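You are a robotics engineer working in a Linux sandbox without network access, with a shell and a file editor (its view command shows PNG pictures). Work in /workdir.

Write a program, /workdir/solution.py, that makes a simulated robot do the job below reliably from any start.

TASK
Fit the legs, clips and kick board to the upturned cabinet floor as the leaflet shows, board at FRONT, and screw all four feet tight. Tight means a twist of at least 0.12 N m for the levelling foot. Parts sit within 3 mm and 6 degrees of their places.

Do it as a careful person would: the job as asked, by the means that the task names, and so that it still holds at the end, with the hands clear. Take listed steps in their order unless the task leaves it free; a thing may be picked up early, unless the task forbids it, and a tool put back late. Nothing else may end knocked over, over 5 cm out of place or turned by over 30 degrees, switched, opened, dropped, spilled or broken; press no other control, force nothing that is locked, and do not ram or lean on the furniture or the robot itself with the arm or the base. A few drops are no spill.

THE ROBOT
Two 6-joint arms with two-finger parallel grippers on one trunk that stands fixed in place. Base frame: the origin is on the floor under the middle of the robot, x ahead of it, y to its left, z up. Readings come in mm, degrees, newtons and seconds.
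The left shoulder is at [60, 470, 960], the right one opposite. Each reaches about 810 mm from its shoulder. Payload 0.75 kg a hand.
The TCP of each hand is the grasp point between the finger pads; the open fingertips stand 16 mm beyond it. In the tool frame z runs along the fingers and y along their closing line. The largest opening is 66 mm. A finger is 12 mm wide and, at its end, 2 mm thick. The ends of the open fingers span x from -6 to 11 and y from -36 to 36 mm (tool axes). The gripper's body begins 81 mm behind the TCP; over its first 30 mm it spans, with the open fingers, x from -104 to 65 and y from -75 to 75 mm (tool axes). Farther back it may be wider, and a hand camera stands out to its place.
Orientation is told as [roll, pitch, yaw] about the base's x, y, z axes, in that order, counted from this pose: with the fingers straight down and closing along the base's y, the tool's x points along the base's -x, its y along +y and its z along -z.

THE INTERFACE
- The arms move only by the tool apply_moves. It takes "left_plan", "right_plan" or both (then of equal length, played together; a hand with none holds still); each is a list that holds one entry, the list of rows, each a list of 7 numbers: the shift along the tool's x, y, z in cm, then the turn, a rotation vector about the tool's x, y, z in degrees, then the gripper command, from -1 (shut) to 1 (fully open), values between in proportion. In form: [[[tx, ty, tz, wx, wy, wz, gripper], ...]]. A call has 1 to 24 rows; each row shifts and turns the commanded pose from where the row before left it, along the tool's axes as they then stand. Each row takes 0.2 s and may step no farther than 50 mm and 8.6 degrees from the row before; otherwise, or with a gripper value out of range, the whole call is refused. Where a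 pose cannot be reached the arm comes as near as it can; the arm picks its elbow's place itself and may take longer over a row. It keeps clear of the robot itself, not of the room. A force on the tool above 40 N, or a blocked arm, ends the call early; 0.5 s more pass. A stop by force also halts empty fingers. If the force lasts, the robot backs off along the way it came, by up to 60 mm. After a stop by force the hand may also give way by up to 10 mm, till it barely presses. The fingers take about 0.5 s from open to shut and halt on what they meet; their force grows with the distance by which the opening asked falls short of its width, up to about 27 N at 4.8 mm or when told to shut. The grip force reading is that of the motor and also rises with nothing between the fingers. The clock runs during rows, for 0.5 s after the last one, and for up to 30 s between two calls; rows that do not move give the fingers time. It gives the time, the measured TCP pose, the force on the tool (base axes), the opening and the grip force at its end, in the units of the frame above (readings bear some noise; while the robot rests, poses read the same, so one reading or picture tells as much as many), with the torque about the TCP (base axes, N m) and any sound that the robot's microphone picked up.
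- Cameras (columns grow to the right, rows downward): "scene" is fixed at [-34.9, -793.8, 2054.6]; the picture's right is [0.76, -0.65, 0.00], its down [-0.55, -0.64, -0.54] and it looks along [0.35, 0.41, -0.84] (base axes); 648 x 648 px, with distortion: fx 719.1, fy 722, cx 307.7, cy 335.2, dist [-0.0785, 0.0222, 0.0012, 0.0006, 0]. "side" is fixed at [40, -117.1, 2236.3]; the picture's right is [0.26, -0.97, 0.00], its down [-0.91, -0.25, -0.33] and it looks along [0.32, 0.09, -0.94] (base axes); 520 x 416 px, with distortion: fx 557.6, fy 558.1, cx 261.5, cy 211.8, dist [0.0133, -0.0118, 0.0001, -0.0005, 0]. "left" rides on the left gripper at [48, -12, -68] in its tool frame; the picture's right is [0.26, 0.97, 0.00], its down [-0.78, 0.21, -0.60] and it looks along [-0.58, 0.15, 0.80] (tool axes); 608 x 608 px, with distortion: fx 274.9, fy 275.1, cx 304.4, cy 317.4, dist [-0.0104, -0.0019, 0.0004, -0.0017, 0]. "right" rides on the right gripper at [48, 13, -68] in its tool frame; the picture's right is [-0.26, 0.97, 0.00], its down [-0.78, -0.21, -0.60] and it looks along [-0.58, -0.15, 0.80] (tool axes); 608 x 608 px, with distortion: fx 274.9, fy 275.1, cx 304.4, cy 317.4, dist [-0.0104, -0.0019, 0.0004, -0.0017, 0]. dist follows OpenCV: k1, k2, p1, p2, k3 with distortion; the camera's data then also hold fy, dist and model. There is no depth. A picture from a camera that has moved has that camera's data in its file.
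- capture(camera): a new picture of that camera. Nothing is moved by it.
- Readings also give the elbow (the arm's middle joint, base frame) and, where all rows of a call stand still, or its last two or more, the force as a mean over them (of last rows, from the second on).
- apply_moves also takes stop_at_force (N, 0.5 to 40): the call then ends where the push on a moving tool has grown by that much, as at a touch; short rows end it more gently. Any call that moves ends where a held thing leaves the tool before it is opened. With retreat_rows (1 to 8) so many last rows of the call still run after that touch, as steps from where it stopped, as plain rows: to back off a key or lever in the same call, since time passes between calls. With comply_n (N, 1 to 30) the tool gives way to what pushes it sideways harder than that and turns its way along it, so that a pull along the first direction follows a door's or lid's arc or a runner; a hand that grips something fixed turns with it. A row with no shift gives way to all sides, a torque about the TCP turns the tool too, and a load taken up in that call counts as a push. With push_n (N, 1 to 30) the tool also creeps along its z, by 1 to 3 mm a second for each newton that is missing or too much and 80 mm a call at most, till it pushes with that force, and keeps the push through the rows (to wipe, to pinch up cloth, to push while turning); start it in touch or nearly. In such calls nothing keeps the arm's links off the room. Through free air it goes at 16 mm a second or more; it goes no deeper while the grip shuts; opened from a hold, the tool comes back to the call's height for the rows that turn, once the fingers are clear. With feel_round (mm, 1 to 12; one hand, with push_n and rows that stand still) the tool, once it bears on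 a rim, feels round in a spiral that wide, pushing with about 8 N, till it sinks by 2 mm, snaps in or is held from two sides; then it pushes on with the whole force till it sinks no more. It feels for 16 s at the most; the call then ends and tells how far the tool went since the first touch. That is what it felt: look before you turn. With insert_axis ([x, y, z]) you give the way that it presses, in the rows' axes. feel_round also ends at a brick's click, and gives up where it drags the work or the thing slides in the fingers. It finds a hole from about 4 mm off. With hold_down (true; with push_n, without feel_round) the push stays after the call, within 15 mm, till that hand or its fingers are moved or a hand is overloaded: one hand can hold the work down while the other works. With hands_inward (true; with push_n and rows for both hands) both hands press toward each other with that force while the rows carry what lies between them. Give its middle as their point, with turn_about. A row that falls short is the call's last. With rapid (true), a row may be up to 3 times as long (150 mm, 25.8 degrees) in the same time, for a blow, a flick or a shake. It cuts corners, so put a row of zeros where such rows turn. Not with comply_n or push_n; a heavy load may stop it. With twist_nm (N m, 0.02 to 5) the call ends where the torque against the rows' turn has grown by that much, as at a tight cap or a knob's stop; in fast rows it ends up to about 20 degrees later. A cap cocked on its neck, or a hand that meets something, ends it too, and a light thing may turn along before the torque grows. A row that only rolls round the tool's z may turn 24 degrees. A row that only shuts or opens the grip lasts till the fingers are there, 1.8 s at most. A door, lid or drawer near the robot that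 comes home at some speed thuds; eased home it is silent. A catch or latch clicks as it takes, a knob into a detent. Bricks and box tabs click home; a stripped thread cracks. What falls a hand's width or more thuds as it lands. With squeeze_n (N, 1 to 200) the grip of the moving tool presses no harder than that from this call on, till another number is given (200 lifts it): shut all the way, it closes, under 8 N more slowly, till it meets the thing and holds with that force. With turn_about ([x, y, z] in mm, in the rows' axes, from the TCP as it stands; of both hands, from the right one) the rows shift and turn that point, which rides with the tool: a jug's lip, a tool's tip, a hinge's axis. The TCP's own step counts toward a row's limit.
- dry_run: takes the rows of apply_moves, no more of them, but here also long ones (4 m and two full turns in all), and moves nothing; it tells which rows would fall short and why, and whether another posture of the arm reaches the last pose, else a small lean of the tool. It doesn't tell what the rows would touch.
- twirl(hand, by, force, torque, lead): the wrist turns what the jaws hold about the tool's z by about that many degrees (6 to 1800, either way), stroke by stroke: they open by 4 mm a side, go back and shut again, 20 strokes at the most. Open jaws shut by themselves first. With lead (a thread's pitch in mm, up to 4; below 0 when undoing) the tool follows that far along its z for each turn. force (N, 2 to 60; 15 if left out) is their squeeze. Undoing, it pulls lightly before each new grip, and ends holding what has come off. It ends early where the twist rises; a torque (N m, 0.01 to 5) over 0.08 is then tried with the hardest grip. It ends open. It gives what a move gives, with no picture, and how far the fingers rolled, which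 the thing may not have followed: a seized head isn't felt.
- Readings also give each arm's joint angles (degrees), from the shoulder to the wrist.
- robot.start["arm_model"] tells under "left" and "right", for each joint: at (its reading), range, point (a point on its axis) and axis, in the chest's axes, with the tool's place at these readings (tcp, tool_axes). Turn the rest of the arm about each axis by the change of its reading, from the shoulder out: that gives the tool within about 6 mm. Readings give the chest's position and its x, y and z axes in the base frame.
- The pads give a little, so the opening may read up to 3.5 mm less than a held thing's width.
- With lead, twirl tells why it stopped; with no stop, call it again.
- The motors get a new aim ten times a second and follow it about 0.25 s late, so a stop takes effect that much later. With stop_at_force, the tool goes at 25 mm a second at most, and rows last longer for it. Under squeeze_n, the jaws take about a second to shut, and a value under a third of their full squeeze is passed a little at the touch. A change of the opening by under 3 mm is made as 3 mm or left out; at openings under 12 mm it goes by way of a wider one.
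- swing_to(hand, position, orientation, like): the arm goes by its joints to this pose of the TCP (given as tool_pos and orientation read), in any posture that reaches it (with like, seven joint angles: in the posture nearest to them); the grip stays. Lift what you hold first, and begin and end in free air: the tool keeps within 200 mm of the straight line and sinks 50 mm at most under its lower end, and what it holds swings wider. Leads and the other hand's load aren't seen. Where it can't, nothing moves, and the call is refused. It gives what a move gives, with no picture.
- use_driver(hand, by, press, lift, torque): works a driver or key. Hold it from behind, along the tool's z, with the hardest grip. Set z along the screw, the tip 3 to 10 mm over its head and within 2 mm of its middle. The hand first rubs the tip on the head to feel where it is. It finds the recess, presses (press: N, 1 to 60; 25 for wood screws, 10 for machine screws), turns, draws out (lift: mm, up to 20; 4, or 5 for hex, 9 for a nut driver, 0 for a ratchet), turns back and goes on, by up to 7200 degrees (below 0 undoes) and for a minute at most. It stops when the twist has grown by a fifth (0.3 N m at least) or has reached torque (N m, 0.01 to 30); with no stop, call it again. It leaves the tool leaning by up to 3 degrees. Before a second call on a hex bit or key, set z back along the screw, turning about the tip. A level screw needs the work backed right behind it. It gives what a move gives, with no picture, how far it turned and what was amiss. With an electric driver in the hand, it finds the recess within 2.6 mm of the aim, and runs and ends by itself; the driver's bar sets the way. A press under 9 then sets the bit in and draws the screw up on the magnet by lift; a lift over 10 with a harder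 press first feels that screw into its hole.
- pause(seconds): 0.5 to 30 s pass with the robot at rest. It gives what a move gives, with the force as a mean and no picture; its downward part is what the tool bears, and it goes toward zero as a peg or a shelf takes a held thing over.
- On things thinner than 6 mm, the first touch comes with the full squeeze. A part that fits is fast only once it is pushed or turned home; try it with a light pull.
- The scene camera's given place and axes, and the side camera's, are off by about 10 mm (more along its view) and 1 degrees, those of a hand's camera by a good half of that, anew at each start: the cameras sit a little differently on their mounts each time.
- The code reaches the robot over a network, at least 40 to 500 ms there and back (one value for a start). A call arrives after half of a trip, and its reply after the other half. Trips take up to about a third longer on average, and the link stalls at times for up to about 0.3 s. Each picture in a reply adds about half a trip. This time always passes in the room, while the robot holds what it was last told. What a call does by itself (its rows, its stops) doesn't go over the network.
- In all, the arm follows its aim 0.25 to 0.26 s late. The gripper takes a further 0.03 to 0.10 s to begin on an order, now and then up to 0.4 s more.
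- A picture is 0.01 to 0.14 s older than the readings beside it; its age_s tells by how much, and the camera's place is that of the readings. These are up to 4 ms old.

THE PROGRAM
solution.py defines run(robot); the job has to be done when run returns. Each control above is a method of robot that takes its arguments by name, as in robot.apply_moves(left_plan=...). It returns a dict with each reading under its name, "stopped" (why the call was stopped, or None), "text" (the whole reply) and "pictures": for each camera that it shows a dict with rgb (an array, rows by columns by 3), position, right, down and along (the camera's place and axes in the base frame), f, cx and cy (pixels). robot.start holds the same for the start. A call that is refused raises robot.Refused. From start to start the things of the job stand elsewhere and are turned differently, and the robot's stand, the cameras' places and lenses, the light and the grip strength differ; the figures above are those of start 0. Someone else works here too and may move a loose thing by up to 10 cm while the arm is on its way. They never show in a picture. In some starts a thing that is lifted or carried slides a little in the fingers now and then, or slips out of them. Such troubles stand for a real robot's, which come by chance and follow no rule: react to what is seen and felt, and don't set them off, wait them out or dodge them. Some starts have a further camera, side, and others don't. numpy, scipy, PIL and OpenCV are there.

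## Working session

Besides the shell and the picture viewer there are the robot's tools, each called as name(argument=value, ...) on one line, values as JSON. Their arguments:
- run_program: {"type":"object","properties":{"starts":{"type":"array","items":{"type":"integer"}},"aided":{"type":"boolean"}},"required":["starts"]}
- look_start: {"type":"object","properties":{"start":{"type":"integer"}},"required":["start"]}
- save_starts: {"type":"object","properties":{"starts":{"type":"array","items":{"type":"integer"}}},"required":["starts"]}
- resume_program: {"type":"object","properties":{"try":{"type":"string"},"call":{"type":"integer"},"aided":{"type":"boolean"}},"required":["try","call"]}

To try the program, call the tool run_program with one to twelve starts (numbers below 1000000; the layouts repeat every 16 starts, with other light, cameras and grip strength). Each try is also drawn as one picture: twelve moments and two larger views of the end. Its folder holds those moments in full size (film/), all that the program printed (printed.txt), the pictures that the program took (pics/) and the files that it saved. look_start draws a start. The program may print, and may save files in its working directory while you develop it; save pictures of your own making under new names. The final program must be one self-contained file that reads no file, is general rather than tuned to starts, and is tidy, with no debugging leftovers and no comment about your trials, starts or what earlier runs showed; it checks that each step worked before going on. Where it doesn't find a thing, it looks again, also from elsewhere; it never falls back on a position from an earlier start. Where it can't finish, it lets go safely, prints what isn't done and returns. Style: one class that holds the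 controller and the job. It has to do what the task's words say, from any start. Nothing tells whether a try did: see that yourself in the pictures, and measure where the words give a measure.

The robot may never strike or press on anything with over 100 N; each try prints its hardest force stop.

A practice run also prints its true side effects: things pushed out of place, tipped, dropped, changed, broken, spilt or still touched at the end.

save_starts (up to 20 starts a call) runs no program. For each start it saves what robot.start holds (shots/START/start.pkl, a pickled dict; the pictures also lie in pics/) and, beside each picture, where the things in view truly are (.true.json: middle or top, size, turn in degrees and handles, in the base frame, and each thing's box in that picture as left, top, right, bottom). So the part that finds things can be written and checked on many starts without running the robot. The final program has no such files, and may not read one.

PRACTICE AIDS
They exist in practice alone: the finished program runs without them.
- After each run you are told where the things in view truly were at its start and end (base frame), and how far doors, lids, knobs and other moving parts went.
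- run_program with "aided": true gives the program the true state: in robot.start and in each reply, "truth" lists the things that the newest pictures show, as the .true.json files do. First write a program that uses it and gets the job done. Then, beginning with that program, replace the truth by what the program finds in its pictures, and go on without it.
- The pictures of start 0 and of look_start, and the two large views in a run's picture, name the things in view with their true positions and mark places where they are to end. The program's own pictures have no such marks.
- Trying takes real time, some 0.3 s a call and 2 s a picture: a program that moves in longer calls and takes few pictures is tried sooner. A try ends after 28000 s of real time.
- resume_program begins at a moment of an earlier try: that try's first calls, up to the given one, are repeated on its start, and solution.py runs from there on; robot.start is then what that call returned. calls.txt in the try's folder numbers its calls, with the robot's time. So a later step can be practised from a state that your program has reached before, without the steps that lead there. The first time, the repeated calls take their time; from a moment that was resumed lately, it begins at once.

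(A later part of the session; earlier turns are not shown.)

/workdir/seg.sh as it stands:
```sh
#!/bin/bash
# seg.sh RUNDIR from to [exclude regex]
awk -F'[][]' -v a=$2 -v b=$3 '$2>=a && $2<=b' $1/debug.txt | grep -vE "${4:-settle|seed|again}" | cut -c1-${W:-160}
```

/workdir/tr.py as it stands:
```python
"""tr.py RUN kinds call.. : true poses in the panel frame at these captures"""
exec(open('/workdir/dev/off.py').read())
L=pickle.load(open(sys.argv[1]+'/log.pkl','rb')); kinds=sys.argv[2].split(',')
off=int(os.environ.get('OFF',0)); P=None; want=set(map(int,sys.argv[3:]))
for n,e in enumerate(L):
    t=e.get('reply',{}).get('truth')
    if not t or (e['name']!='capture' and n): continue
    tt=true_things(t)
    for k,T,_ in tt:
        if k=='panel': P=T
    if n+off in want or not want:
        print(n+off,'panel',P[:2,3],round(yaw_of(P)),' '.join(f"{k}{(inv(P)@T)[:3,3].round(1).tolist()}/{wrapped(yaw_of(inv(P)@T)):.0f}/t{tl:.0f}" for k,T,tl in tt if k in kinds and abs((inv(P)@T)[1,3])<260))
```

```bash
cd /workdir && python3 tr.py runs/033_start1006 board,clip 2>&1 | awk '($1>=320 && $1<=480) || $1>=940' | cut -c1-200; W=200 ./seg.sh runs/033_start1006 330 475 | grep -v "true " | head -120
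```

```text
322 panel [590. -65.] 4 clip[-58.1, 105.3, 42.0]/1/t0 clip[-56.8, -105.5, 42.0]/0/t0 board[-171.5, 121.7, 111.0]/-15/t1
324 panel [590. -65.] 4 clip[-58.1, 105.3, 42.0]/1/t0 clip[-56.8, -105.5, 42.0]/0/t0 board[-168.7, 118.5, 17.0]/-15/t0
330 panel [590. -65.] 4 clip[-58.1, 105.3, 42.0]/1/t0 clip[-56.8, -105.5, 42.0]/0/t0 board[-169.7, 119.6, 0.0]/-15/t0
333 panel [590. -65.] 4 clip[-58.1, 105.3, 42.0]/1/t0 clip[-56.8, -105.5, 42.0]/0/t0 board[-169.7, 119.6, 0.0]/-15/t0
336 panel [590. -65.] 4 clip[-58.1, 105.3, 42.0]/1/t0 clip[-56.8, -105.5, 42.0]/0/t0 board[-169.7, 119.6, 0.0]/-15/t0
343 panel [590. -65.] 4 clip[-58.1, 105.3, 42.0]/1/t0 clip[-56.8, -105.5, 42.0]/0/t0 board[-168.8, 118.4, 10.0]/-14/t0
345 panel [590. -65.] 4 clip[-58.1, 105.3, 42.0]/1/t0 clip[-56.8, -105.5, 42.0]/0/t0 board[-112.1, -1.9, 116.0]/1/t0
347 panel [590. -65.] 4 clip[-58.1, 105.3, 42.0]/1/t0 clip[-56.8, -105.5, 42.0]/0/t0 board[-111.1, -0.9, 77.0]/1/t0
349 panel [590. -65.] 4 clip[-58.1, 105.3, 42.0]/1/t0 clip[-56.8, -105.5, 42.0]/0/t0 board[-114.0, -0.7, 65.0]/1/t0
354 panel [590. -65.] 4 clip[-58.1, 105.3, 42.0]/1/t0 clip[-56.8, -105.5, 42.0]/0/t0 board[-114.1, -1.7, 36.0]/1/t0
362 panel [590. -65.] 4 clip[-59.2, 104.6, 42.0]/2/t0 clip[-56.8, -105.1, 42.0]/2/t0 board[-112.2, -2.9, 18.0]/1/t0
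365 panel [590. -65.] 4 clip[-59.2, 104.6, 42.0]/2/t0 clip[-56.8, -105.1, 42.0]/2/t0 board[-112.2, -2.9, 18.0]/1/t0
370 panel [590. -65.] 4 clip[-59.2, 104.6, 42.0]/2/t0 clip[-56.8, -105.1, 42.0]/2/t0 board[-112.2, -2.9, 18.0]/1/t0
374 panel [590. -65.] 4 clip[-59.2, 104.6, 42.0]/2/t0 clip[-56.8, -105.1, 42.0]/2/t0 board[-112.2, -2.9, 18.0]/1/t0
389 panel [590. -65.] 4 clip[-59.2, 104.8, 42.0]/3/t0 clip[-57.8, -106.0, 42.0]/2/t0 board[-113.1, -1.7, 18.0]/0/t0
392 panel [590. -65.] 4 clip[-59.2, 104.8, 42.0]/3/t0 clip[-57.8, -106.0, 42.0]/2/t0 board[-113.1, -1.7, 18.0]/0/t0
397 panel [590. -65.] 4 clip[-59.2, 104.8, 42.0]/3/t0 clip[-57.8, -106.0, 42.0]/2/t0 board[-113.1, -1.7, 18.0]/0/t0
401 panel [590. -65.] 4 clip[-59.2, 104.8, 42.0]/3/t0 clip[-57.8, -106.0, 42.0]/2/t0 board[-113.1, -1.7, 18.0]/0/t0
406 panel [590. -65.] 4 clip[-58.2, 104.7, 42.0]/3/t0 clip[-56.9, -106.1, 42.0]/2/t0 board[-110.1, -0.9, 30.0]/0/t0
408 panel [590. -65.] 4 clip[-58.2, 104.7, 42.0]/3/t0 clip[-56.9, -106.1, 42.0]/2/t0 board[-111.0, -14.0, 120.0]/1/t1
410 panel [590. -65.] 4 clip[-58.2, 104.7, 42.0]/3/t0 clip[-56.9, -106.1, 42.0]/2/t0 board[-109.0, -15.1, 77.0]/1/t1
412 panel [590. -65.] 4 clip[-58.2, 104.7, 42.0]/3/t0 clip[-56.9, -106.1, 42.0]/2/t0 board[-113.2, -16.8, 62.0]/1/t1
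419 panel [590. -65.] 4 clip[-58.2, 104.7, 42.0]/3/t0 clip[-56.9, -106.1, 42.0]/2/t0 board[-112.1, -15.9, 34.0]/1/t1
428 panel [590. -65.] 4 clip[-58.2, 104.7, 42.0]/3/t0 clip[-56.8, -105.1, 42.0]/2/t0 board[-111.0, -15.0, 18.0]/1/t0
431 panel [590. -65.] 4 clip[-58.2, 104.7, 42.0]/3/t0 clip[-56.8, -105.1, 42.0]/2/t0 board[-111.0, -15.0, 18.0]/1/t0
436 panel [590. -65.] 4 clip[-58.2, 104.7, 42.0]/3/t0 clip[-56.8, -105.1, 42.0]/2/t0 board[-111.0, -15.0, 18.0]/1/t0
441 panel [590. -65.] 4 clip[-58.2, 104.7, 42.0]/3/t0 clip[-56.8, -105.1, 42.0]/2/t0 board[-111.0, -15.0, 18.0]/1/t0
448 panel [590. -65.] 4 clip[-58.2, 104.7, 42.0]/3/t0 clip[-56.8, -105.1, 42.0]/2/t0 board[-112.1, -15.9, 32.0]/1/t0
450 panel [590. -65.] 4 clip[-58.2, 104.7, 42.0]/3/t0 clip[-56.8, -105.1, 42.0]/2/t0 board[-110.3, -3.9, 121.0]/0/t1
452 panel [590. -65.] 4 clip[-58.2, 104.7, 42.0]/3/t0 clip[-56.8, -105.1, 42.0]/2/t0 board[-110.3, -3.9, 80.0]/0/t1
454 panel [590. -65.] 4 clip[-58.2, 104.7, 42.0]/3/t0 clip[-56.8, -105.1, 42.0]/2/t0 board[-114.4, -5.6, 62.0]/0/t1
461 panel [590. -65.] 4 clip[-58.2, 104.7, 42.0]/3/t0 clip[-56.8, -105.1, 42.0]/2/t0 board[-113.3, -3.6, 33.0]/0/t0
471 panel [590. -65.] 4 clip[-58.2, 104.9, 42.0]/4/t0 clip[-56.9, -105.7, 42.0]/4/t0 board[-112.3, -4.7, 18.0]/0/t0
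474 panel [590. -65.] 4 clip[-58.2, 104.9, 42.0]/4/t0 clip[-56.9, -105.7, 42.0]/4/t0 board[-112.3, -4.7, 18.0]/0/t0
477 panel [590. -65.] 4 clip[-58.2, 104.9, 42.0]/4/t0 clip[-56.9, -105.7, 42.0]/4/t0 board[-112.3, -4.7, 18.0]/0/t0
948 panel [587. -68.] 3 clip[-58.0, 105.0, 42.0]/6/t0 clip[-58.0, -105.5, 42.0]/5/t0 board[-111.1, -3.6, 18.0]/0/t0
951 panel [587. -68.] 3 clip[-58.0, 105.0, 42.0]/6/t0 clip[-58.0, -105.5, 42.0]/5/t0 board[-111.1, -3.6, 18.0]/0/t0
956 panel [587. -68.] 3 clip[-58.0, 105.0, 42.0]/6/t0 clip[-58.0, -105.5, 42.0]/5/t0 board[-111.1, -3.6, 18.0]/0/t0
962 panel [587. -68.] 3 clip[-58.0, 105.0, 42.0]/6/t0 clip[-58.0, -105.5, 42.0]/5/t0 board[-111.1, -3.6, 18.0]/0/t0
967 panel [587. -68.] 3 clip[-58.0, 105.0, 42.0]/6/t0 clip[-57.9, -104.5, 42.0]/5/t0 board[-111.1, -3.6, 18.0]/0/t0
973 panel [587. -68.] 3 clip[-58.0, 105.0, 42.0]/6/t0 clip[-57.9, -104.5, 42.0]/5/t0 board[-111.1, -3.6, 18.0]/0/t0
978 panel [587. -68.] 3 clip[-58.0, 105.0, 42.0]/6/t0 clip[-56.9, -104.5, 42.0]/5/t0 board[-111.1, -3.6, 18.0]/0/t0
983 panel [587. -68.] 3 clip[-58.0, 105.0, 42.0]/6/t0 clip[-57.0, -105.5, 42.0]/5/t0 board[-111.1, -3.6, 18.0]/0/t0
988 panel [587. -68.] 3 clip[-58.0, 105.0, 42.0]/6/t0 clip[-57.0, -105.5, 42.0]/5/t0 board[-111.1, -3.6, 18.0]/0/t0
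994 panel [587. -68.] 3 clip[-58.0, 105.0, 42.0]/6/t0 clip[-57.0, -105.5, 42.0]/5/t0 board[-111.1, -3.6, 18.0]/0/t0
1000 panel [587. -68.] 3 clip[-58.0, 105.0, 42.0]/6/t0 clip[-57.0, -105.1, 42.0]/7/t0 board[-111.1, -3.6, 18.0]/0/t0
1006 panel [587. -68.] 3 clip[-58.0, 105.0, 42.0]/6/t0 clip[-57.0, -105.1, 42.0]/7/t0 board[-111.1, -3.6, 18.0]/0/t0
1009 panel [587. -68.] 3 clip[-58.0, 105.0, 42.0]/6/t0 clip[-57.0, -105.1, 42.0]/7/t0 board[-111.1, -3.6, 18.0]/0/t0
1012 panel [587. -68.] 3 clip[-58.0, 105.0, 42.0]/6/t0 clip[-57.0, -105.1, 42.0]/7/t0 board[-111.1, -3.6, 18.0]/0/t0
1017 panel [587. -68.] 3 clip[-58.0, 105.0, 42.0]/6/t0 clip[-57.0, -105.1, 42.0]/7/t0 board[-111.1, -3.6, 18.0]/0/t0
1020 panel [587. -68.] 3 clip[-58.0, 105.0, 42.0]/6/t0 clip[-57.0, -105.1, 42.0]/7/t0 board[-111.1, -3.6, 18.0]/0/t0
1032 panel [587. -68.] 3 clip[-57.9, 105.2, 42.0]/2/t0 clip[-57.9, -105.1, 42.0]/2/t0 board[-113.0, -1.5, 18.0]/0/t0
1035 panel [587. -68.] 3 clip[-57.9, 105.2, 42.0]/2/t0 clip[-57.9, -105.1, 42.0]/2/t0 board[-113.0, -1.5, 18.0]/0/t0
1041 panel [587. -68.] 3 clip[-57.9, 105.2, 42.0]/2/t0 clip[-57.9, -105.1, 42.0]/2/t0 board[-113.0, -1.5, 18.0]/0/t0
1045 panel [587. -68.] 3 clip[-57.9, 105.2, 42.0]/2/t0 clip[-57.9, -105.1, 42.0]/2/t0 board[-113.0, -1.5, 18.0]/0/t0
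1052 panel [587. -68.] 3 clip[-58.9, 104.7, 42.0]/4/t0 clip[-57.9, -104.9, 42.0]/3/t0 board[-112.0, -1.5, 31.0]/0/t1
1054 panel [587. -68.] 3 clip[-58.9, 104.7, 42.0]/4/t0 clip[-57.9, -104.9, 42.0]/3/t0 board[-111.4, -10.6, 118.0]/0/t1
1056 panel [587. -68.] 3 clip[-58.9, 104.7, 42.0]/4/t0 clip[-57.9, -104.9, 42.0]/3/t0 board[-111.4, -10.6, 74.0]/0/t1
1058 panel [587. -68.] 3 clip[-58.9, 104.7, 42.0]/4/t0 clip[-57.9, -104.9, 42.0]/3/t0 board[-115.4, -10.5, 62.0]/1/t1
1061 panel [587. -68.] 3 clip[-58.9, 104.7, 42.0]/4/t0 clip[-57.9, -104.9, 42.0]/3/t0 board[-114.3, -8.6, 34.0]/1/t1
1071 panel [587. -68.] 3 clip[-57.9, 104.6, 42.0]/-1/t0 clip[-56.8, -104.8, 42.0]/-6/t0 board[-173.0, -1.1, -21.0]/-2/t102
1074 panel [587. -68.] 3 clip[-57.9, 104.6, 42.0]/-1/t0 clip[-56.8, -104.8, 42.0]/-6/t0 board[-173.0, -1.1, -21.0]/-2/t102
1079 panel [587. -68.] 3 clip[-57.9, 104.6, 42.0]/-1/t0 clip[-56.8, -104.8, 42.0]/-6/t0 board[-173.0, -1.1, -21.0]/-2/t102
[330]   look 330 left 0.7s pa0:0.95/97 cl1:0.82/77 bo9:0.89/79
[330] plan front board [410.12  46.34 750.13] right 2.88 tilt 20.0 z 79.03 None
[333]   look 333 right 2.9s pa0:0.96/158 cl1:0.88/95 le3:0.71/45 bo9:0.98/56 re10:0.78/125
[333]    approach [-0.37 -0.39 -0.01  0.   -0.02  0.08] 40.0
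[336]   look 336 right 0.8s pa0:1.00/75 cl1:0.87/82 bo9:0.95/41 re10:0.92/90
[341]    width 15.8 23.1
[343]   look 343 right 0.7s pa0:1.00/66 cl1:0.91/107 le3:0.77/22 bo9H:0.89/36
[343]        in hand [  26.58   -0.18   71.39  116.77 -116.68  -20.32]
[343]    like 1.53
[343] CHECKPOINT held_front_board call 343 time 897.0
[345]   look 345 right 0.9s pa0:0.99/132 le7:0.96/77 bo9H:0.89/36
[345]        in hand [  26.6    -0.24   71.43  116.82 -116.64  -20.39]
[347]   look 347 right 1.1s pa0:0.99/114 le7:0.94/33 bo9H:0.81/36
[347]        in hand [  26.63   -0.26   71.42  116.86 -116.59  -20.42]
[349]   look 349 right 1.1s pa0:1.00/104 le7:0.92/24 bo9H:0.83/36
[349]        in hand [  26.67   -0.26   71.42  116.84 -116.58  -20.45]
[352]    pressed [ 2.15 -1.84  0.12] [-2.7, -2.6, -0.6]
[354]   look 354 right 0.5s pa0:1.00/74 bo9H:1.00/34
[354]        in hand [  26.72   -0.24   71.42  116.83 -116.55  -20.47]
[356]    pressed [ 0.72 -1.49  0.14] [-1.8, -0.7, 1.1]
[357]    pressed [ 1.33 -0.48  0.11] [5.4, 4.5, -5.7]
[360] inspect right 8.25
[362]   look 362 right 4.1s pa0:0.96/414 cl1:0.90/80 cl2:0.81/86 le3:0.94/51 le4:0.86/81 le5:0.79/75 le7:1.00/31 fo8:0.79/39 bo9:0.53/241 re10:0.91/173
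[362] inspect left 8.97
[365]   look 365 left 4.6s pa0:0.95/411 cl1:0.75/72 cl2:0.96/53 le3:0.84/64 le4:0.98/41 le5:0.85/39 fo6:0.78/65 le7:0.95/19 fo8:0.80/104 bo9:0.70/173 fo11:0.64/64 fo12:0.92/111
[365]    offset front right clip [ 0.09 -0.43  0.02  0.27  0.01  1.36] 0.96 53
[365]    offset front left clip [-0.53  0.67  0.13 -0.01  0.22  1.79] 0.75 72
[365]    offset front board [-4.45  5.79  0.33 -1.03  2.63  0.29] 0.7 173
[365] SETBACK the front board does not sit right
[367] plan front board [471.95 -64.7  768.48] right 3.52 tilt 15.0 z 78.78 None
[370]   look 370 right 4.2s pa0:0.97/154 cl1:0.92/50 le3:0.86/59 bo9:0.90/105 re10:0.86/125
[370]    approach [ 5.15 -5.78 -2.    1.73 -3.11  0.22] 36.53
[374]   look 374 right 1.0s pa0:0.97/78 cl1:0.90/31 le3:0.88/26 bo9:0.76/46 re10:1.00/53
[381]    width 15.8 23.4
[381] CHECKPOINT held_front_board call 381 time 997.2
[384]    pressed [ 0.7  -0.99  0.19] [18.2, 15.5, -4.8]
[387] inspect right 8.24
[389]   look 389 right 3.8s pa0:0.96/408 cl1:0.92/76 cl2:0.90/79 le3:0.90/52 le4:0.87/78 le5:0.75/73 le7:1.00/30 fo8:0.85/39 bo9:0.66/216 re10:0.88/178
[389] inspect left 8.91
[392]   look 392 left 2.6s pa0:0.95/457 cl1:0.84/68 cl2:0.95/62 le3:0.83/72 le4:0.93/43 le5:0.83/52 fo6:0.86/63 le7:0.73/37 fo8:0.83/104 bo9:0.78/176 re10:0.97/59 fo11:0.81/90 fo12:0.97/117
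[392]    offset front right clip [-0.3  -0.67  0.08  0.11 -0.    1.58] 0.95 62
[392]    offset front left clip [-0.36  0.44  0.05  0.16  0.21  2.78] 0.84 68
[392]    offset front board [-2.    4.02  0.55 -1.32  0.85 -0.  ] 0.78 176
[392] SETBACK the front board does not sit right
[394] plan front board [474.55 -66.21 768.68] right 3.25 tilt 15.0 z 78.78 None
[397]   look 397 right 3.1s pa0:0.98/146 cl1:0.94/54 le3:0.91/58 bo9:0.82/62 re10:0.97/111
[397]    approach [ 0.08 -0.17 -0.18 -0.05 -0.11 -0.05] 40.0
[401]   look 401 right 1.8s pa0:0.99/69 cl1:0.94/34 le3:0.82/22 bo9:0.96/49 re10:0.94/63
[404]    width 15.8 23.1
[406]   look 406 right 0.7s pa0:0.97/71 bo9H:0.97/38 re10:1.00/12
[406]        in hand [  22.87    0.6    74.27  119.41 -118.96  -15.13]
[406]    like 1.51
[406] CHECKPOINT held_front_board call 406 time 1062.7
[408]   look 408 right 1.6s pa0:0.98/136 le7:0.95/62 bo9H:0.84/38
[408]        in hand [  22.86    0.55   74.29  119.54 -118.94  -15.06]
[410]   look 410 right 0.4s pa0:0.98/102 le7:0.91/23 bo9H:0.95/37
[410]        in hand [  22.92    0.56   74.27  119.6  -118.9   -15.03]
[412]   look 412 right 0.4s pa0:0.98/91 bo9H:1.00/38
[412]        in hand [  22.93    0.56   74.27  119.64 -118.89  -15.01]
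[417]    pressed [ 1.3  -3.15  0.24] [6.3, 4.1, 2.2]
[419]   look 419 right 0.6s pa0:1.00/79 bo9H:1.00/38 re10:0.78/32
[419]        in hand [  22.97    0.56   74.29  119.67 -118.89  -15.  ]
[422]    pressed [ 0.53 -0.67  0.25] [-4.3, -3.3, 0.7]
[423]    pressed [ 1.11 -0.18  0.26] [-10.8, -8.9, 5.5]
[426] inspect right 8.2
[428]   look 428 right 6.1s pa0:0.97/444 cl1:0.93/60 cl2:0.93/70 le3:0.87/54 le4:0.88/78 le5:0.82/74 le7:0.97/31 fo8:0.86/35 bo9:0.89/175 re10:0.89/176
[428] inspect left 7.6
[431]   look 431 left 5.9s pa0:0.95/461 cl1:0.83/77 cl2:1.00/64 le3:0.89/71 le4:0.89/44 le5:0.86/50 fo6:0.67/63 le7:0.77/35 fo8:0.82/108 bo9:0.66/249 re10:0.93/57 fo11:0.73/89 fo12:0.92/110
[431]    offset front right clip [ 0.24 -0.64  0.    0.03 -0.21  1.73] 1.0 64
[431]    offset front left clip [-0.01  0.55  0.08  0.17  0.14  2.65] 0.83 77
[431]    offset front board [  1.65 -12.89  -1.68   1.01  -0.38   0.58] 0.66 249
[431] SETBACK the front board does not sit right
[433] plan front board [479.74 -82.72 766.46] right 3.21 tilt 10.0 z 78.52 None
[436]   look 436 right 3.3s pa0:0.97/152 cl1:0.97/63 cl2:0.91/34 le3:0.86/71 le5:0.82/22 bo9:0.91/64 re10:0.92/122
[436]    approach [-0.01 -0.15 -0.05 -0.09 -0.04  0.04] 38.84
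[441]   look 441 right 1.2s pa0:0.87/86 cl1:0.86/57 cl2:0.80/20 le3:0.84/45 bo9:0.74/46 re10:0.96/70
[446]    width 15.8 23.1
[448]   look 448 right 1.6s pa0:0.88/68 cl2:0.86/22 bo9H:0.85/39 re10:0.98/43
[448]        in hand [  16.31    0.03   76.77  121.91 -121.9   -10.62]
[448]    like 1.63
[448] CHECKPOINT held_front_board call 448 time 1168.1
[450]   look 450 right 0.7s pa0:1.00/114 le7:0.96/27 bo9H:0.88/40
[450]        in hand [  16.44    0.02   76.64  121.92 -121.77  -10.7 ]
[452]   look 452 right 0.4s pa0:1.00/97 bo9H:0.97/40
[452]        in hand [  16.41    0.08   76.59  121.93 -121.72  -10.62]
[454]   look 454 right 0.4s pa0:0.98/91 bo9H:0.95/40
[454]        in hand [  16.4     0.02   76.55  121.95 -121.74  -10.65]
[459]    pressed [ 1.5  -3.96  0.45] [4.8, 5.0, 3.0]
[461]   look 461 right 0.7s pa0:0.99/73 le3:1.00/21 bo9H:0.92/38 re10:1.00/35
[461]        in hand [  16.42   -0.02   76.54  121.95 -121.76  -10.68]
[465]    pressed [ 1.14 -2.41  0.09] [-1.6, -2.2, 2.3]
[466]    pressed [ 2.46 -0.42  0.21] [-0.2, -0.1, 8.4]
[469] inspect right 8.09
[471]   look 471 right 2.8s pa0:0.96/408 cl1:0.91/68 cl2:0.88/82 le3:0.90/51 le4:0.91/78 le5:0.81/73 le7:1.00/31 fo8:0.84/37 bo9:0.58/219 re10:0.90/172
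[471] inspect left 9.34
[474]   look 474 left 4.3s pa0:0.95/418 cl1:0.99/69 cl2:0.97/32 le3:0.71/79 le4:0.98/42 le5:0.77/35 fo6:0.87/61 le7:0.81/47 fo8:0.68/104 bo9:0.79/117 re10:1.00/27 fo11:0.63/63 fo12:0.87/109
[474]    offset front right clip [-0.11 -0.61 -0.    0.15 -0.27  3.82] 0.97 32
[474]    offset front left clip [-0.15  0.25  0.06 -0.03 -0.02  3.76] 0.99 69
[474]    offset front board [-0.91 -1.1   1.17  0.24  0.58  0.04] 0.79 117
[474] CHECKPOINT front_board call 474 time 1227.7
[474] plan rear left foot [ 638.59 -370.99  750.  ] right 14.67 tilt 25.0 z 37.01 [-165.   60.    0.    0.    0.    0.]
```

```bash
cd /workdir && cat fits.py; cat dev/full.py; cat dev/zoom.py; cat dev/off.py; python3 fits.py runs/033_start1006 2 0.8 362 365 471 474
```

```text
import sys,glob,cv2
from mont import mont
d=sys.argv[1]; cols=int(sys.argv[2]); sc=float(sys.argv[3]); ims=[]
for n in sys.argv[4:]:
    for p in sorted(glob.glob(f'{d}/st/fit_{int(n):04d}_*.jpg')): ims.append(cv2.imread(p))
mont(ims,cols,'v/a.png',sc)
"""full.py RUN cols scale n ... -> re-studies looks with the present source and draws them"""
exec(open('/workdir/dev/off.py').read())
VERBOSE=bool(os.environ.get('V'))
run=sys.argv[1]; ims=[]; S=float(sys.argv[3])
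for a in sys.argv[4:]:
    if '/' in a: run=a; continue
    f,arm,view=before_look(run,int(a)); f.study(arm,view,view.search)
    txt=' '.join(f'{t.kind[:2]}{i}{"H" if t is arm.held else ""}:{t.share:.2f}/{t.points}{"?" * t.doubt}' for i, t in enumerate(f.things) if t.points)
    print(a,txt); ims.append(drawn(f,arm,view,S,run[-7:]+' '+a)[:int(float(os.environ.get('H',540))*S)])
mont(ims,int(sys.argv[2]),'v/a.png',1)
"""zoom.py RUN cols scale n:kind[:index] ... -> crops of raw picture and fit around a thing"""
exec(open('/workdir/dev/off.py').read())
run=sys.argv[1]; ims=[]
for a in sys.argv[4:]:
    if '/' in a: run=a; continue
    n,kind,*ix=a.split(':'); f,arm,view=before_look(run,int(n)); f.moved_to(arm,view.read); hide_fingers(view,arm.mount,view.opening)
    th=f.things[int(ix[0])] if ix else min(f.all_of(kind),key=lambda t:np.linalg.norm(f.pose_of(t)[:3,3]-f.pose_of(arm)[:3,3]))
    f.study(arm,view); T=inv(f.camera(arm))@f.pose_of(th); c=project(view,apply(T,HULLS[th.kind].mean(0)))
    S=float(sys.argv[3]); h=int(os.environ.get('H',75)); x,y=(np.clip(c,h,608-h)-h).astype(int)
    full=drawn(f,arm,view,S); raw=cv2.resize((255*(view.image[...,::-1]/255.)**0.7).astype(np.uint8),None,fx=S,fy=S,interpolation=cv2.INTER_CUBIC)
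    for im in ([raw,full] if os.environ.get('RAW','1')=='1' else [full]):
        im=im[int(y*S):int((y+2*h)*S),int(x*S):int((x+2*h)*S)].copy(); cv2.putText(im,f'{n} {th.share:.2f}/{th.points}',(5,20),0,0.6,(0,255,255),2); ims.append(im)
mont(ims,int(sys.argv[2]),'v/a.png',1)
"""Offline helpers: load the program and a recorded run."""
import glob, pickle, sys, time, os
import numpy as np, cv2
sys.path.insert(0, '/workdir')
from mont import mont, gam, plot
for f in sorted(glob.glob('/workdir/src/*.py')): pass
exec(compile(''.join(open(f).read() for f in sorted(glob.glob('/workdir/src/*.py'))), 'src', 'exec'))
exec(open('/workdir/dev/draw.py').read())
np.set_printoptions(precision=2, suppress=True, linewidth=200)

def load(run):
    L = pickle.load(open(run + '/log.pkl', 'rb'))
    files = {c: sorted(glob.glob(run + f'/pics/*_{c}.png'), key=lambda f: int(os.path.basename(f).split('_')[0])) for c in ('left', 'right')}
    for n, e in enumerate(L):
        for c, p in e.get('reply', {}).get('pictures', {}).items():
            if c in ('left', 'right'):
                p['file'] = files[c].pop(0); p['rgb'] = cv2.imread(p['file'])[..., ::-1].copy()
    return L

class Fake:
    class Refused(Exception): pass
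    def __init__(s, L): s.L = L; s.start = L[0]['reply']; s.n = 0
    def __getattr__(s, name):
        def call(**k):
            s.n += 1; e = s.L[s.n]; assert e['name'] == name, (s.n, name, e['name'])
            if 'refused' in e: raise s.Refused(e['refused'])
            return e['reply']
        return call

def views_of(f, L):
    out = {a.side: [] for a in f.arms}
    for n, e in enumerate(L):
        if e['name'] == 'capture':
            arm = f.arms[e['args']['camera'] == 'right']; f.robot.n = n - 1
            v = f.capture(arm); v.n = n; out[arm.side].append(v)
        elif 'reply' in e: f.reading = e['reply']
    return out

def start_truth(n):
    import json
    T = {}
    for p in glob.glob(f'/workdir/shots/{n % 16}/pics/*.true.json'):
        for t in json.load(open(p))['things']: T[(t['name'], tuple(t['centre']))] = t
    tt = true_things(T.values()); tt.sort(key=lambda t: ['panel', 'board', 'rest', 'leg', 'foot', 'clip'].index(t[0]))
    return tt

import gzip
def log(*a): print(*[round(float(x), 2) if isinstance(x, (float, np.floating)) else x for x in a]) if VERBOSE else None
VERBOSE = False
def looks(run): return sorted(int(os.path.basename(p)[:4]) for p in glob.glob(run + '/st/*.pkl.gz'))
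_cache = {}
def before_look(run, n):
    """The fitter, arm and view as they were just before look n was studied."""
    if run not in _cache:
        L = pickle.load(open(run + '/log.pkl', 'rb')); first = 0
        m = [l for l in open(run + '/debug.txt') if 'resumed' in l]
        if m: first = int(m[0][1:m[0].index(']')])
        files = {c: sorted(glob.glob(run + f'/pics/*_{c}.png'), key=lambda f: int(os.path.basename(f).split('_')[0])) for c in ('left', 'right')}
        pics = {}
        for k in range(len(L) - 1, 0, -1):
            for c, p in L[k].get('reply', {}).get('pictures', {}).items():
                if c in files: p['file'] = files[c].pop(); pics[k + first] = (p, L[k]['reply'].get('truth'))
        _cache[run] = pics
    p, truth = _cache[run][n]; p = dict(p, rgb=cv2.imread(p['file'])[..., ::-1].copy())
    d, side, read, opening, search = pickle.load(gzip.open(f'{run}/st/{n:04d}.pkl.gz'))
    f = Fitter.__new__(Fitter); f.disproved = []; f.__dict__.update(d); view = read_picture(p); view.read, view.opening, view.n, view.truth, view.search = read, opening, n, truth, search
    return f, f.arms[side == 'right'], view
```

View /workdir/v/a.png

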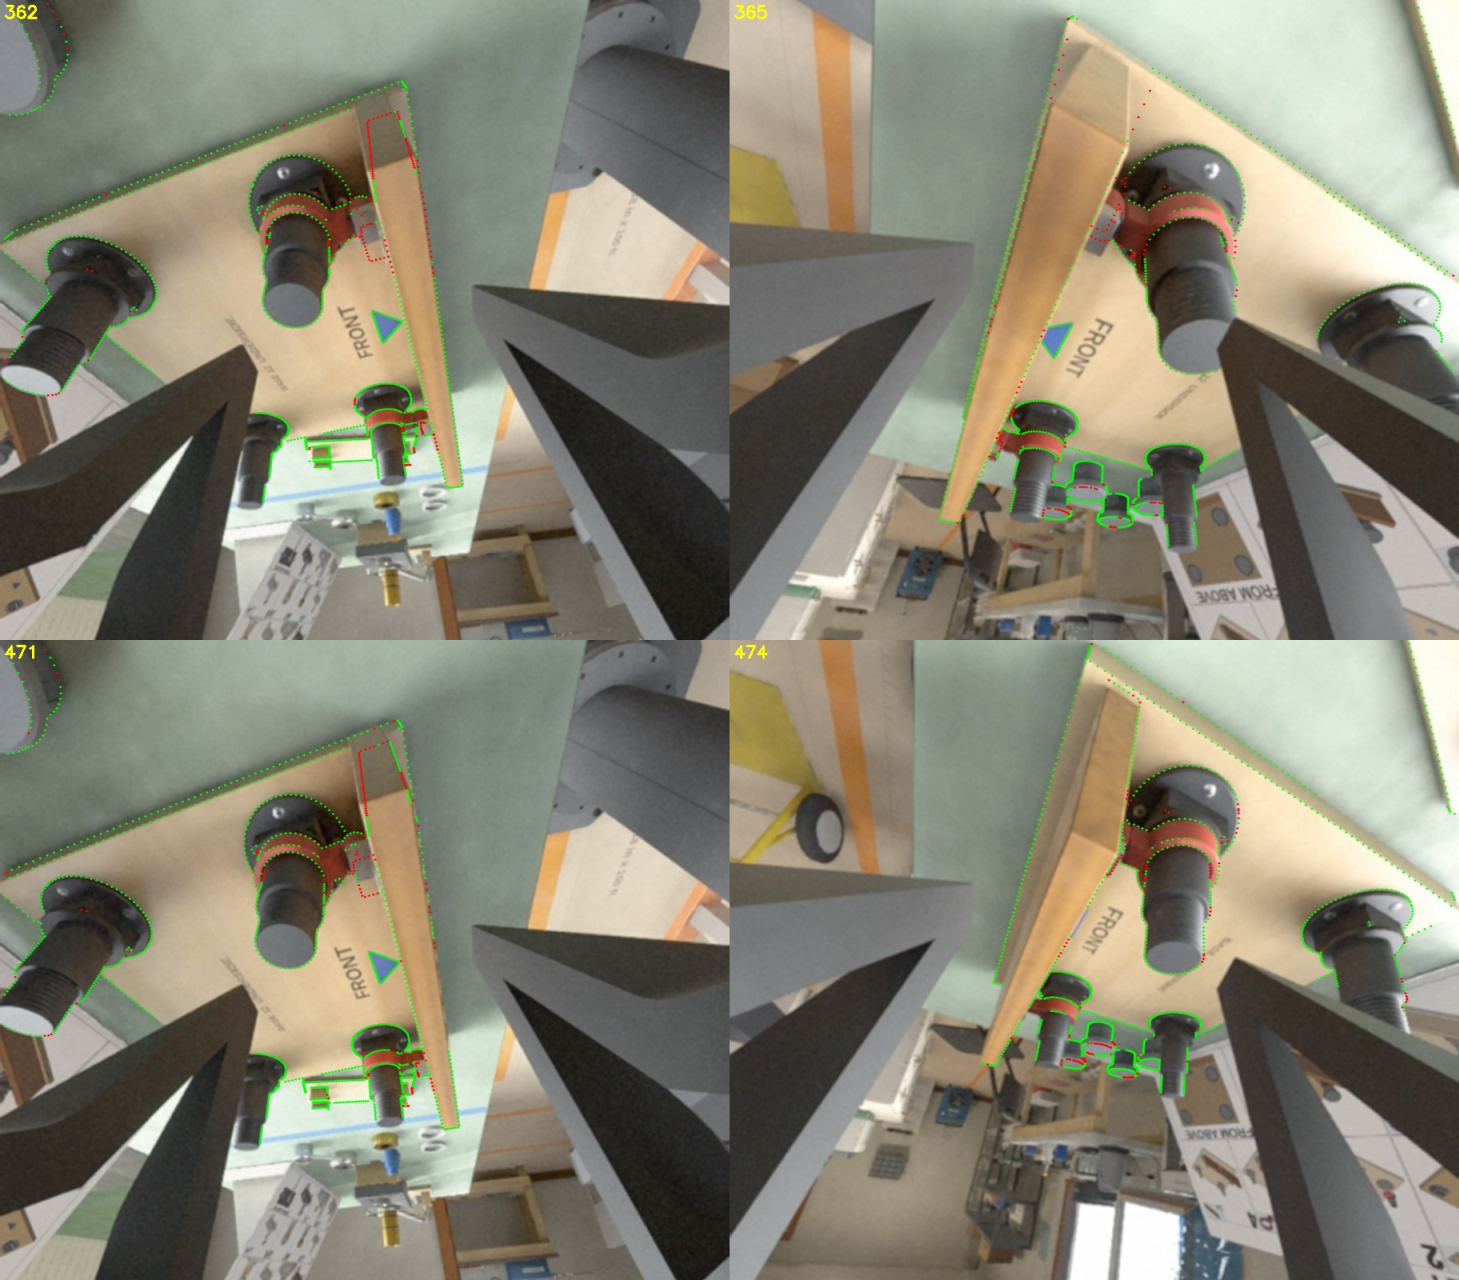

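```bash
cd /workdir && cat src/30_pictures.py
```

```text
# ---------------------------------------------------------------- pictures

def read_picture(picture):
    u, _, vt = np.linalg.svd(np.array([picture['right'], picture['down'], picture['along']]).T)
    rgb = np.asarray(picture['rgb'], np.float32)
    return Record(image=cv2.GaussianBlur(rgb, (0, 0), 0.7), slopes={},
                  focal=np.array([picture['f'], picture.get('fy', picture['f'])]),
                  centre=np.array([picture['cx'], picture['cy']]),
                  dist=np.array(picture.get('dist', np.zeros(5)), float),
                  told=pose(picture['position'], u @ vt), hidden=np.zeros(rgb.shape[:2], np.uint8))


def project(view, points):
    """Pixels of points that are given in the camera's frame."""
    depth = np.maximum(points[..., 2], 1e-3)
    x, y = np.clip(points[..., 0] / depth, -3, 3), np.clip(points[..., 1] / depth, -3, 3)
    k1, k2, p1, p2, k3 = view.dist
    r = np.minimum(x * x + y * y, 3)
    gain = 1 + r * (k1 + r * (k2 + r * k3))
    return np.stack([x * gain + 2 * p1 * x * y + p2 * (r + 2 * x * x),
                     y * gain + 2 * p2 * x * y + p1 * (r + 2 * y * y)], -1) * view.focal + view.centre


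def rays_of(view, pixels):
    rays = np.concatenate([(pixels - view.centre) / view.focal, np.ones_like(pixels[..., :1])], -1)
    for _ in range(3):
        rays[..., :2] += (pixels - project(view, rays)) / view.focal
    return rays


def sample(image, pixels):
    flat = pixels.reshape(-1, 2).astype(np.float32)
    grid = np.resize(flat, (len(flat) // 1024 + 1, 1024, 2))
    out = cv2.remap(image, grid, None, cv2.INTER_LINEAR, borderMode=cv2.BORDER_REPLICATE)
    return out.reshape(-1, *image.shape[2:])[:len(flat)].reshape(pixels.shape[:-1] + image.shape[2:])


def in_sight(view, pixels, margin=3):
    rows, columns = view.hidden.shape
    u, v = np.round(pixels[..., 0]).astype(int), np.round(pixels[..., 1]).astype(int)
    return ((u >= margin) & (u < columns - margin) & (v >= margin) & (v < rows - margin)
            & (view.hidden[np.clip(v, 0, rows - 1), np.clip(u, 0, columns - 1)] == 0))


def hide_fingers(view, mount, opening):
    for side in (1, -1):
        far, near, far_back, near_back = project(view, apply(inv(mount), (np.array(
            [TIP_FAR, TIP_NEAR, TIP_FAR + 30 * EDGE_FAR, TIP_NEAR + 30 * EDGE_NEAR + (1.5, 1, 0)])
            + (0, opening / 2, 0)) * (1, side, 1)))
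        wedge = [far, near, near + 2000 * unit(near_back - near), far + 2000 * unit(far_back - far)]
        cv2.fillPoly(view.hidden, [np.round(wedge).astype(np.int32)], 1)
    view.hidden = cv2.dilate(view.hidden, np.ones((9, 9), np.uint8))


def cast(scene, rays):
    """Depth, face and index of what each ray meets; a scene lists (kind, pose in the camera).

    A glossy face that is seen at a flat angle may mirror the light, so its colour is vague.
    """
    depth = np.full(len(rays), np.inf)
    face, index = np.full(len(rays), 2 * MATERIALS.index('other')), np.full(len(rays), -1)
    for i, (kind, T) in enumerate(scene):
        origin, turned = inv(T)[:3, 3], rays @ T[:3, :3]
        for solid in SHAPES[kind]:
            t = hit(solid, origin, turned)
            nearer = t < depth
            points = origin + t[nearer, None] * turned[nearer]
            on_top = points[:, 2] > solid.lit - 1e-4
            normal = (np.minimum(points - solid.low, solid.high - points) < 1e-4 if solid.form == 'box'
                      else on_top[:, None] & (False, False, True))
            glare = (normal & (np.abs(unit(turned[nearer])) < GLARE.get(MATERIALS[solid.material], 0))).any(1)
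            depth[nearer], index[nearer] = t[nearer], i
            face[nearer] = np.where(glare, 2 * VAGUE, 2 * solid.material + on_top)
    return depth, face, index


def normals_of(view, T, points, directions):
    pixels = project(view, apply(T, points))
    along = unit(project(view, apply(T, points + 0.1 * directions)) - pixels)
    return pixels, np.c_[-along[:, 1], along[:, 0]]


def contour(view, scene, i):
    """The visible edges of the scene's i-th thing at which the colour changes."""
    kind, T = scene[i]
    parts = [edges(solid, inv(T)[:3, 3]) for solid in SHAPES[kind]]
    points, directions = (np.vstack(column) for column in zip(*parts))
    own = np.concatenate([np.full(len(p), s.material) for (p, _), s in zip(parts, SHAPES[kind])])
    pixels, normals = normals_of(view, T, points, directions)
    depth = apply(T, points)[:, 2]
    keep = (depth > 15) & in_sight(view, pixels)
    points, pixels, normals, depth, own = (a[keep] for a in (points, pixels, normals, depth, own))
    beside = np.vstack([pixels + step * normals for step in (-0.05, 0.05, -2, 2)])
    reach, face, index = (a.reshape(4, -1) for a in cast(scene, rays_of(view, beside)))
    mine = (index[:2] == i) & (face[:2] // 2 == own) & (np.abs(reach[:2] - depth) < 3)
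    weights = CONTRAST[face[2], face[3]]
    keep = (mine.any(0) & (reach[:2].min(0) > depth - 3) & (face // 2 != VAGUE).all(0)
            & ((weights * CONTRAST[face[0], face[1]]).sum(1) > 0.05)
            & ((face[:2] // 2 == face[2:] // 2) & (index[:2] == index[2:])).all(0))
    inner = (index[2] == index[3]) & (face[2] // 2 == face[3] // 2)
    return Record(points=points[keep], normals=normals[keep], weights=weights[keep], inner=inner[keep])


def seek(view, pixels, normals, weights, reach):
    """Offset of the best fitting edge along each normal, and its strength (0 where none is).

    Hue changes more softly than lightness does. Where the hue is right, a shadow may have
    turned the step in lightness round.
    """
    steps = np.arange(-reach - 3.5, reach + 3.51, 0.5)
    line = pixels[:, None] + steps[:, None] * normals[:, None]
    along = (normals[:, ::-1] * (1, -1))[:, None]
    colour = sum(sample(view.image, line + k * along) for k in (-1.2, 0, 1.2)) / 3
    level, gain = np.log(colour + 10), weights.mean(1, keepdims=True)
    light = (level[:, 9:-3] - level[:, 3:-9]).sum(2)
    hue = np.einsum('nsk,nk->ns', level[:, 12:] - level[:, :-12], weights - gain)
    expected = np.maximum(gain * light + hue, np.minimum(np.abs(light) / 5, 3 * hue)).clip(0)
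    sharpness = 3 + np.linalg.norm(colour[:, 7:-5] - colour[:, 5:-7], axis=2)
    score, steps = np.sqrt(expected) * sharpness * in_sight(view, line[:, 6:-6], 1), steps[6:-6]
    n, k = np.arange(len(pixels)), 1 + np.argmax((score * np.exp(-0.5 * (steps / reach) ** 2))[:, 1:-1], 1)
    before, peak, after = (score[n, k + j] for j in (-1, 0, 1))
    shift = np.clip(0.5 * (before - after) / np.minimum(before - 2 * peak + after, -1e-6), -1, 1)
    return steps[k] + 0.5 * shift, np.where(peak > 0.9 * np.maximum(before, after), expected[n, k], 0)


def edge_support(view, points, normals, weights, blur):
    """For each of many placings of a contour's points: how well the picture's edges match it, in
    lightness and hue together or in hue alone."""
    if blur not in view.slopes:
        smooth = np.log(cv2.GaussianBlur(view.image, (0, 0), blur) + 10)
        view.slopes[blur] = [cv2.Sobel(smooth, cv2.CV_32F, *d) * (blur / 8) for d in ((1, 0), (0, 1))]
    pixels, hues = project(view, points), weights - weights.mean(1, keepdims=True)
    either = np.array([weights, np.where(np.abs(hues).sum(1, keepdims=True) > 0.01, hues, weights)])
    gx, gy = ((sample(g, pixels) * either[:, None]).sum(-1) for g in view.slopes[blur])
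    across = gx * normals[:, 0] + gy * normals[:, 1]
    match = across * np.abs(across) / (gx * gx + gy * gy + 0.035 ** 2)
    return (match.max(0) * in_sight(view, pixels)).mean(-1)


def thinned(outline, count):
    pick = np.linspace(0, len(outline.points) - 1, min(count, len(outline.points))).astype(int)
    return outline.points[pick], outline.normals[pick], outline.weights[pick]


def align(view, T, outline, spread, blurs=(4, 4, 3, 3, 2, 2, 1.5, 1.5)):
    """Random search for the twist after pose T, of about that covariance, that fits the picture."""
    points, normals, weights = thinned(outline, 160)
    rng = np.random.default_rng(0)
    mean = best = np.zeros(6)
    for blur in blurs:
        tries = np.vstack([best, rng.multivariate_normal(mean, spread, 400, check_valid='ignore')])
        turns = Rotation.from_rotvec(tries[:, 3:], degrees=True).as_matrix()
        moved = apply(T, points @ turns.transpose(0, 2, 1) + tries[:, None, :3])
        support = edge_support(view, moved, normals, weights, blur)
        elite = tries[np.argsort(-support)[:20]]
        best, mean, spread = elite[0], elite.mean(0), 0.2 * spread + 0.8 * np.cov(elite.T)
    return best, support.max()


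def edge_rows(view, T, outline, reach):
    """Misses (pixels) of a contour at pose T, their weights, and their change with each point.

    An edge between two faces of one material, or one in white glare, counts only where it shows.
    """
    points = apply(T, outline.points)
    pixels = project(view, points)
    offset, strength = seek(view, pixels, outline.normals, outline.weights, reach)
    slope = np.stack([((project(view, points + 0.01 * e) - pixels) * outline.normals).sum(1) / 0.01
                      for e in np.eye(3)], 1)
    weight = np.minimum(strength / 0.15, 1) / (1 + (offset / (0.3 * reach)) ** 2)
    fits = (strength > 0.05) & (np.abs(offset) < np.clip(0.45 * view.focal[0] / points[:, 2], 1.3, 2))
    white = sample(view.image, pixels[:, None] + [[-2], [2]] * outline.normals[:, None]).min(2).max(1) > 200
    keep = np.where(outline.inner, strength > 0.15, fits | ~white)
    keep |= keep.sum() < 10
    return Record(miss=-offset[keep], weight=weight[keep], points=points[keep], slope=slope[keep], fits=fits[keep])


def twist_rows(rows, frame):
    """Change of the misses with a twist of a frame (its pose in the camera) that carries them."""
    slope = rows.slope @ frame[:3, :3]
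    return np.c_[slope, np.radians(np.cross(apply(inv(frame), rows.points), slope))]


def is_plain(view, points):
    """Whether the picture has about one lightness at these points, given in the camera's frame."""
    pixels = project(view, points)
    level = np.log(sample(view.image, pixels).mean(1) + 10)[in_sight(view, pixels)]
    return len(level) < 8 or np.percentile(np.abs(level - np.median(level)), 60) < 0.2


def calibrate_mount(views, told_mount):
    """The hand camera's true pose on the tool, from the open fingers in its views.

    Within their outline the views are dark and of one hue, and darker still in their windows.
    """
    points, directions, inward = finger_edges(FULL_OPENING)
    pixels, normals = normals_of(views[0], inv(told_mount), points, directions)
    into = project(views[0], apply(inv(told_mount), points + 0.1 * inward)) - pixels
    normals *= -np.sign((into * normals).sum(1))[:, None]
    outline = Record(points=points, normals=normals, weights=np.full(points.shape, 1 / 3),
                     inner=np.zeros(len(points), bool))
    levels = np.log([view.image + 10 for view in views])
    light, varying = levels.mean((0, 3)), np.linalg.norm((levels - levels.mean(3, keepdims=True)).std(0), axis=2)
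    background = np.log(varying.clip(0.04, 0.1)) + 2 * light.clip(4.4, 4.9)

    def score(shifts):
        pixels, rim, window = (project(views[0], apply(inv(told_mount), chosen) - shifts[:, None])
                               for chosen in (points[::3], window_edges(1.2), window_edges(-1.2)))
        return (sum(np.sign(k) * sample(background, pixels + k * normals[::3]).mean(1) for k in (-5, -2, 2, 5))
                + 3 * (sample(light, rim) - sample(light, window)).clip(-0.3, 0.3).mean(1))

    shifts = np.mgrid[-15:15.1:0.8, -15:15.1:0.8, -28:28.1:1.6].reshape(3, -1).T
    error = np.r_[shifts[np.argmax(np.hstack([score(part) for part in np.array_split(shifts, 30)]))], 0, 0, 0]
    prior = 1 / np.array([5, 5, 10, 0.3, 0.3, 0.3]) ** 2
    for reach in (5, 4, 3, 3, 2, 2):
        found = [edge_rows(view, inv(told_mount @ twist(error)), outline, reach) for view in views]
        J = -np.vstack([twist_rows(rows, np.eye(4)) for rows in found])
        weight = np.concatenate([rows.weight for rows in found]) / len(views)
        miss = np.concatenate([rows.miss for rows in found])
        error -= np.linalg.solve(J.T @ (J * weight[:, None]) + np.diag(prior),
                                 J.T @ (weight * miss) + prior * error)
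    return told_mount @ twist(error)
```

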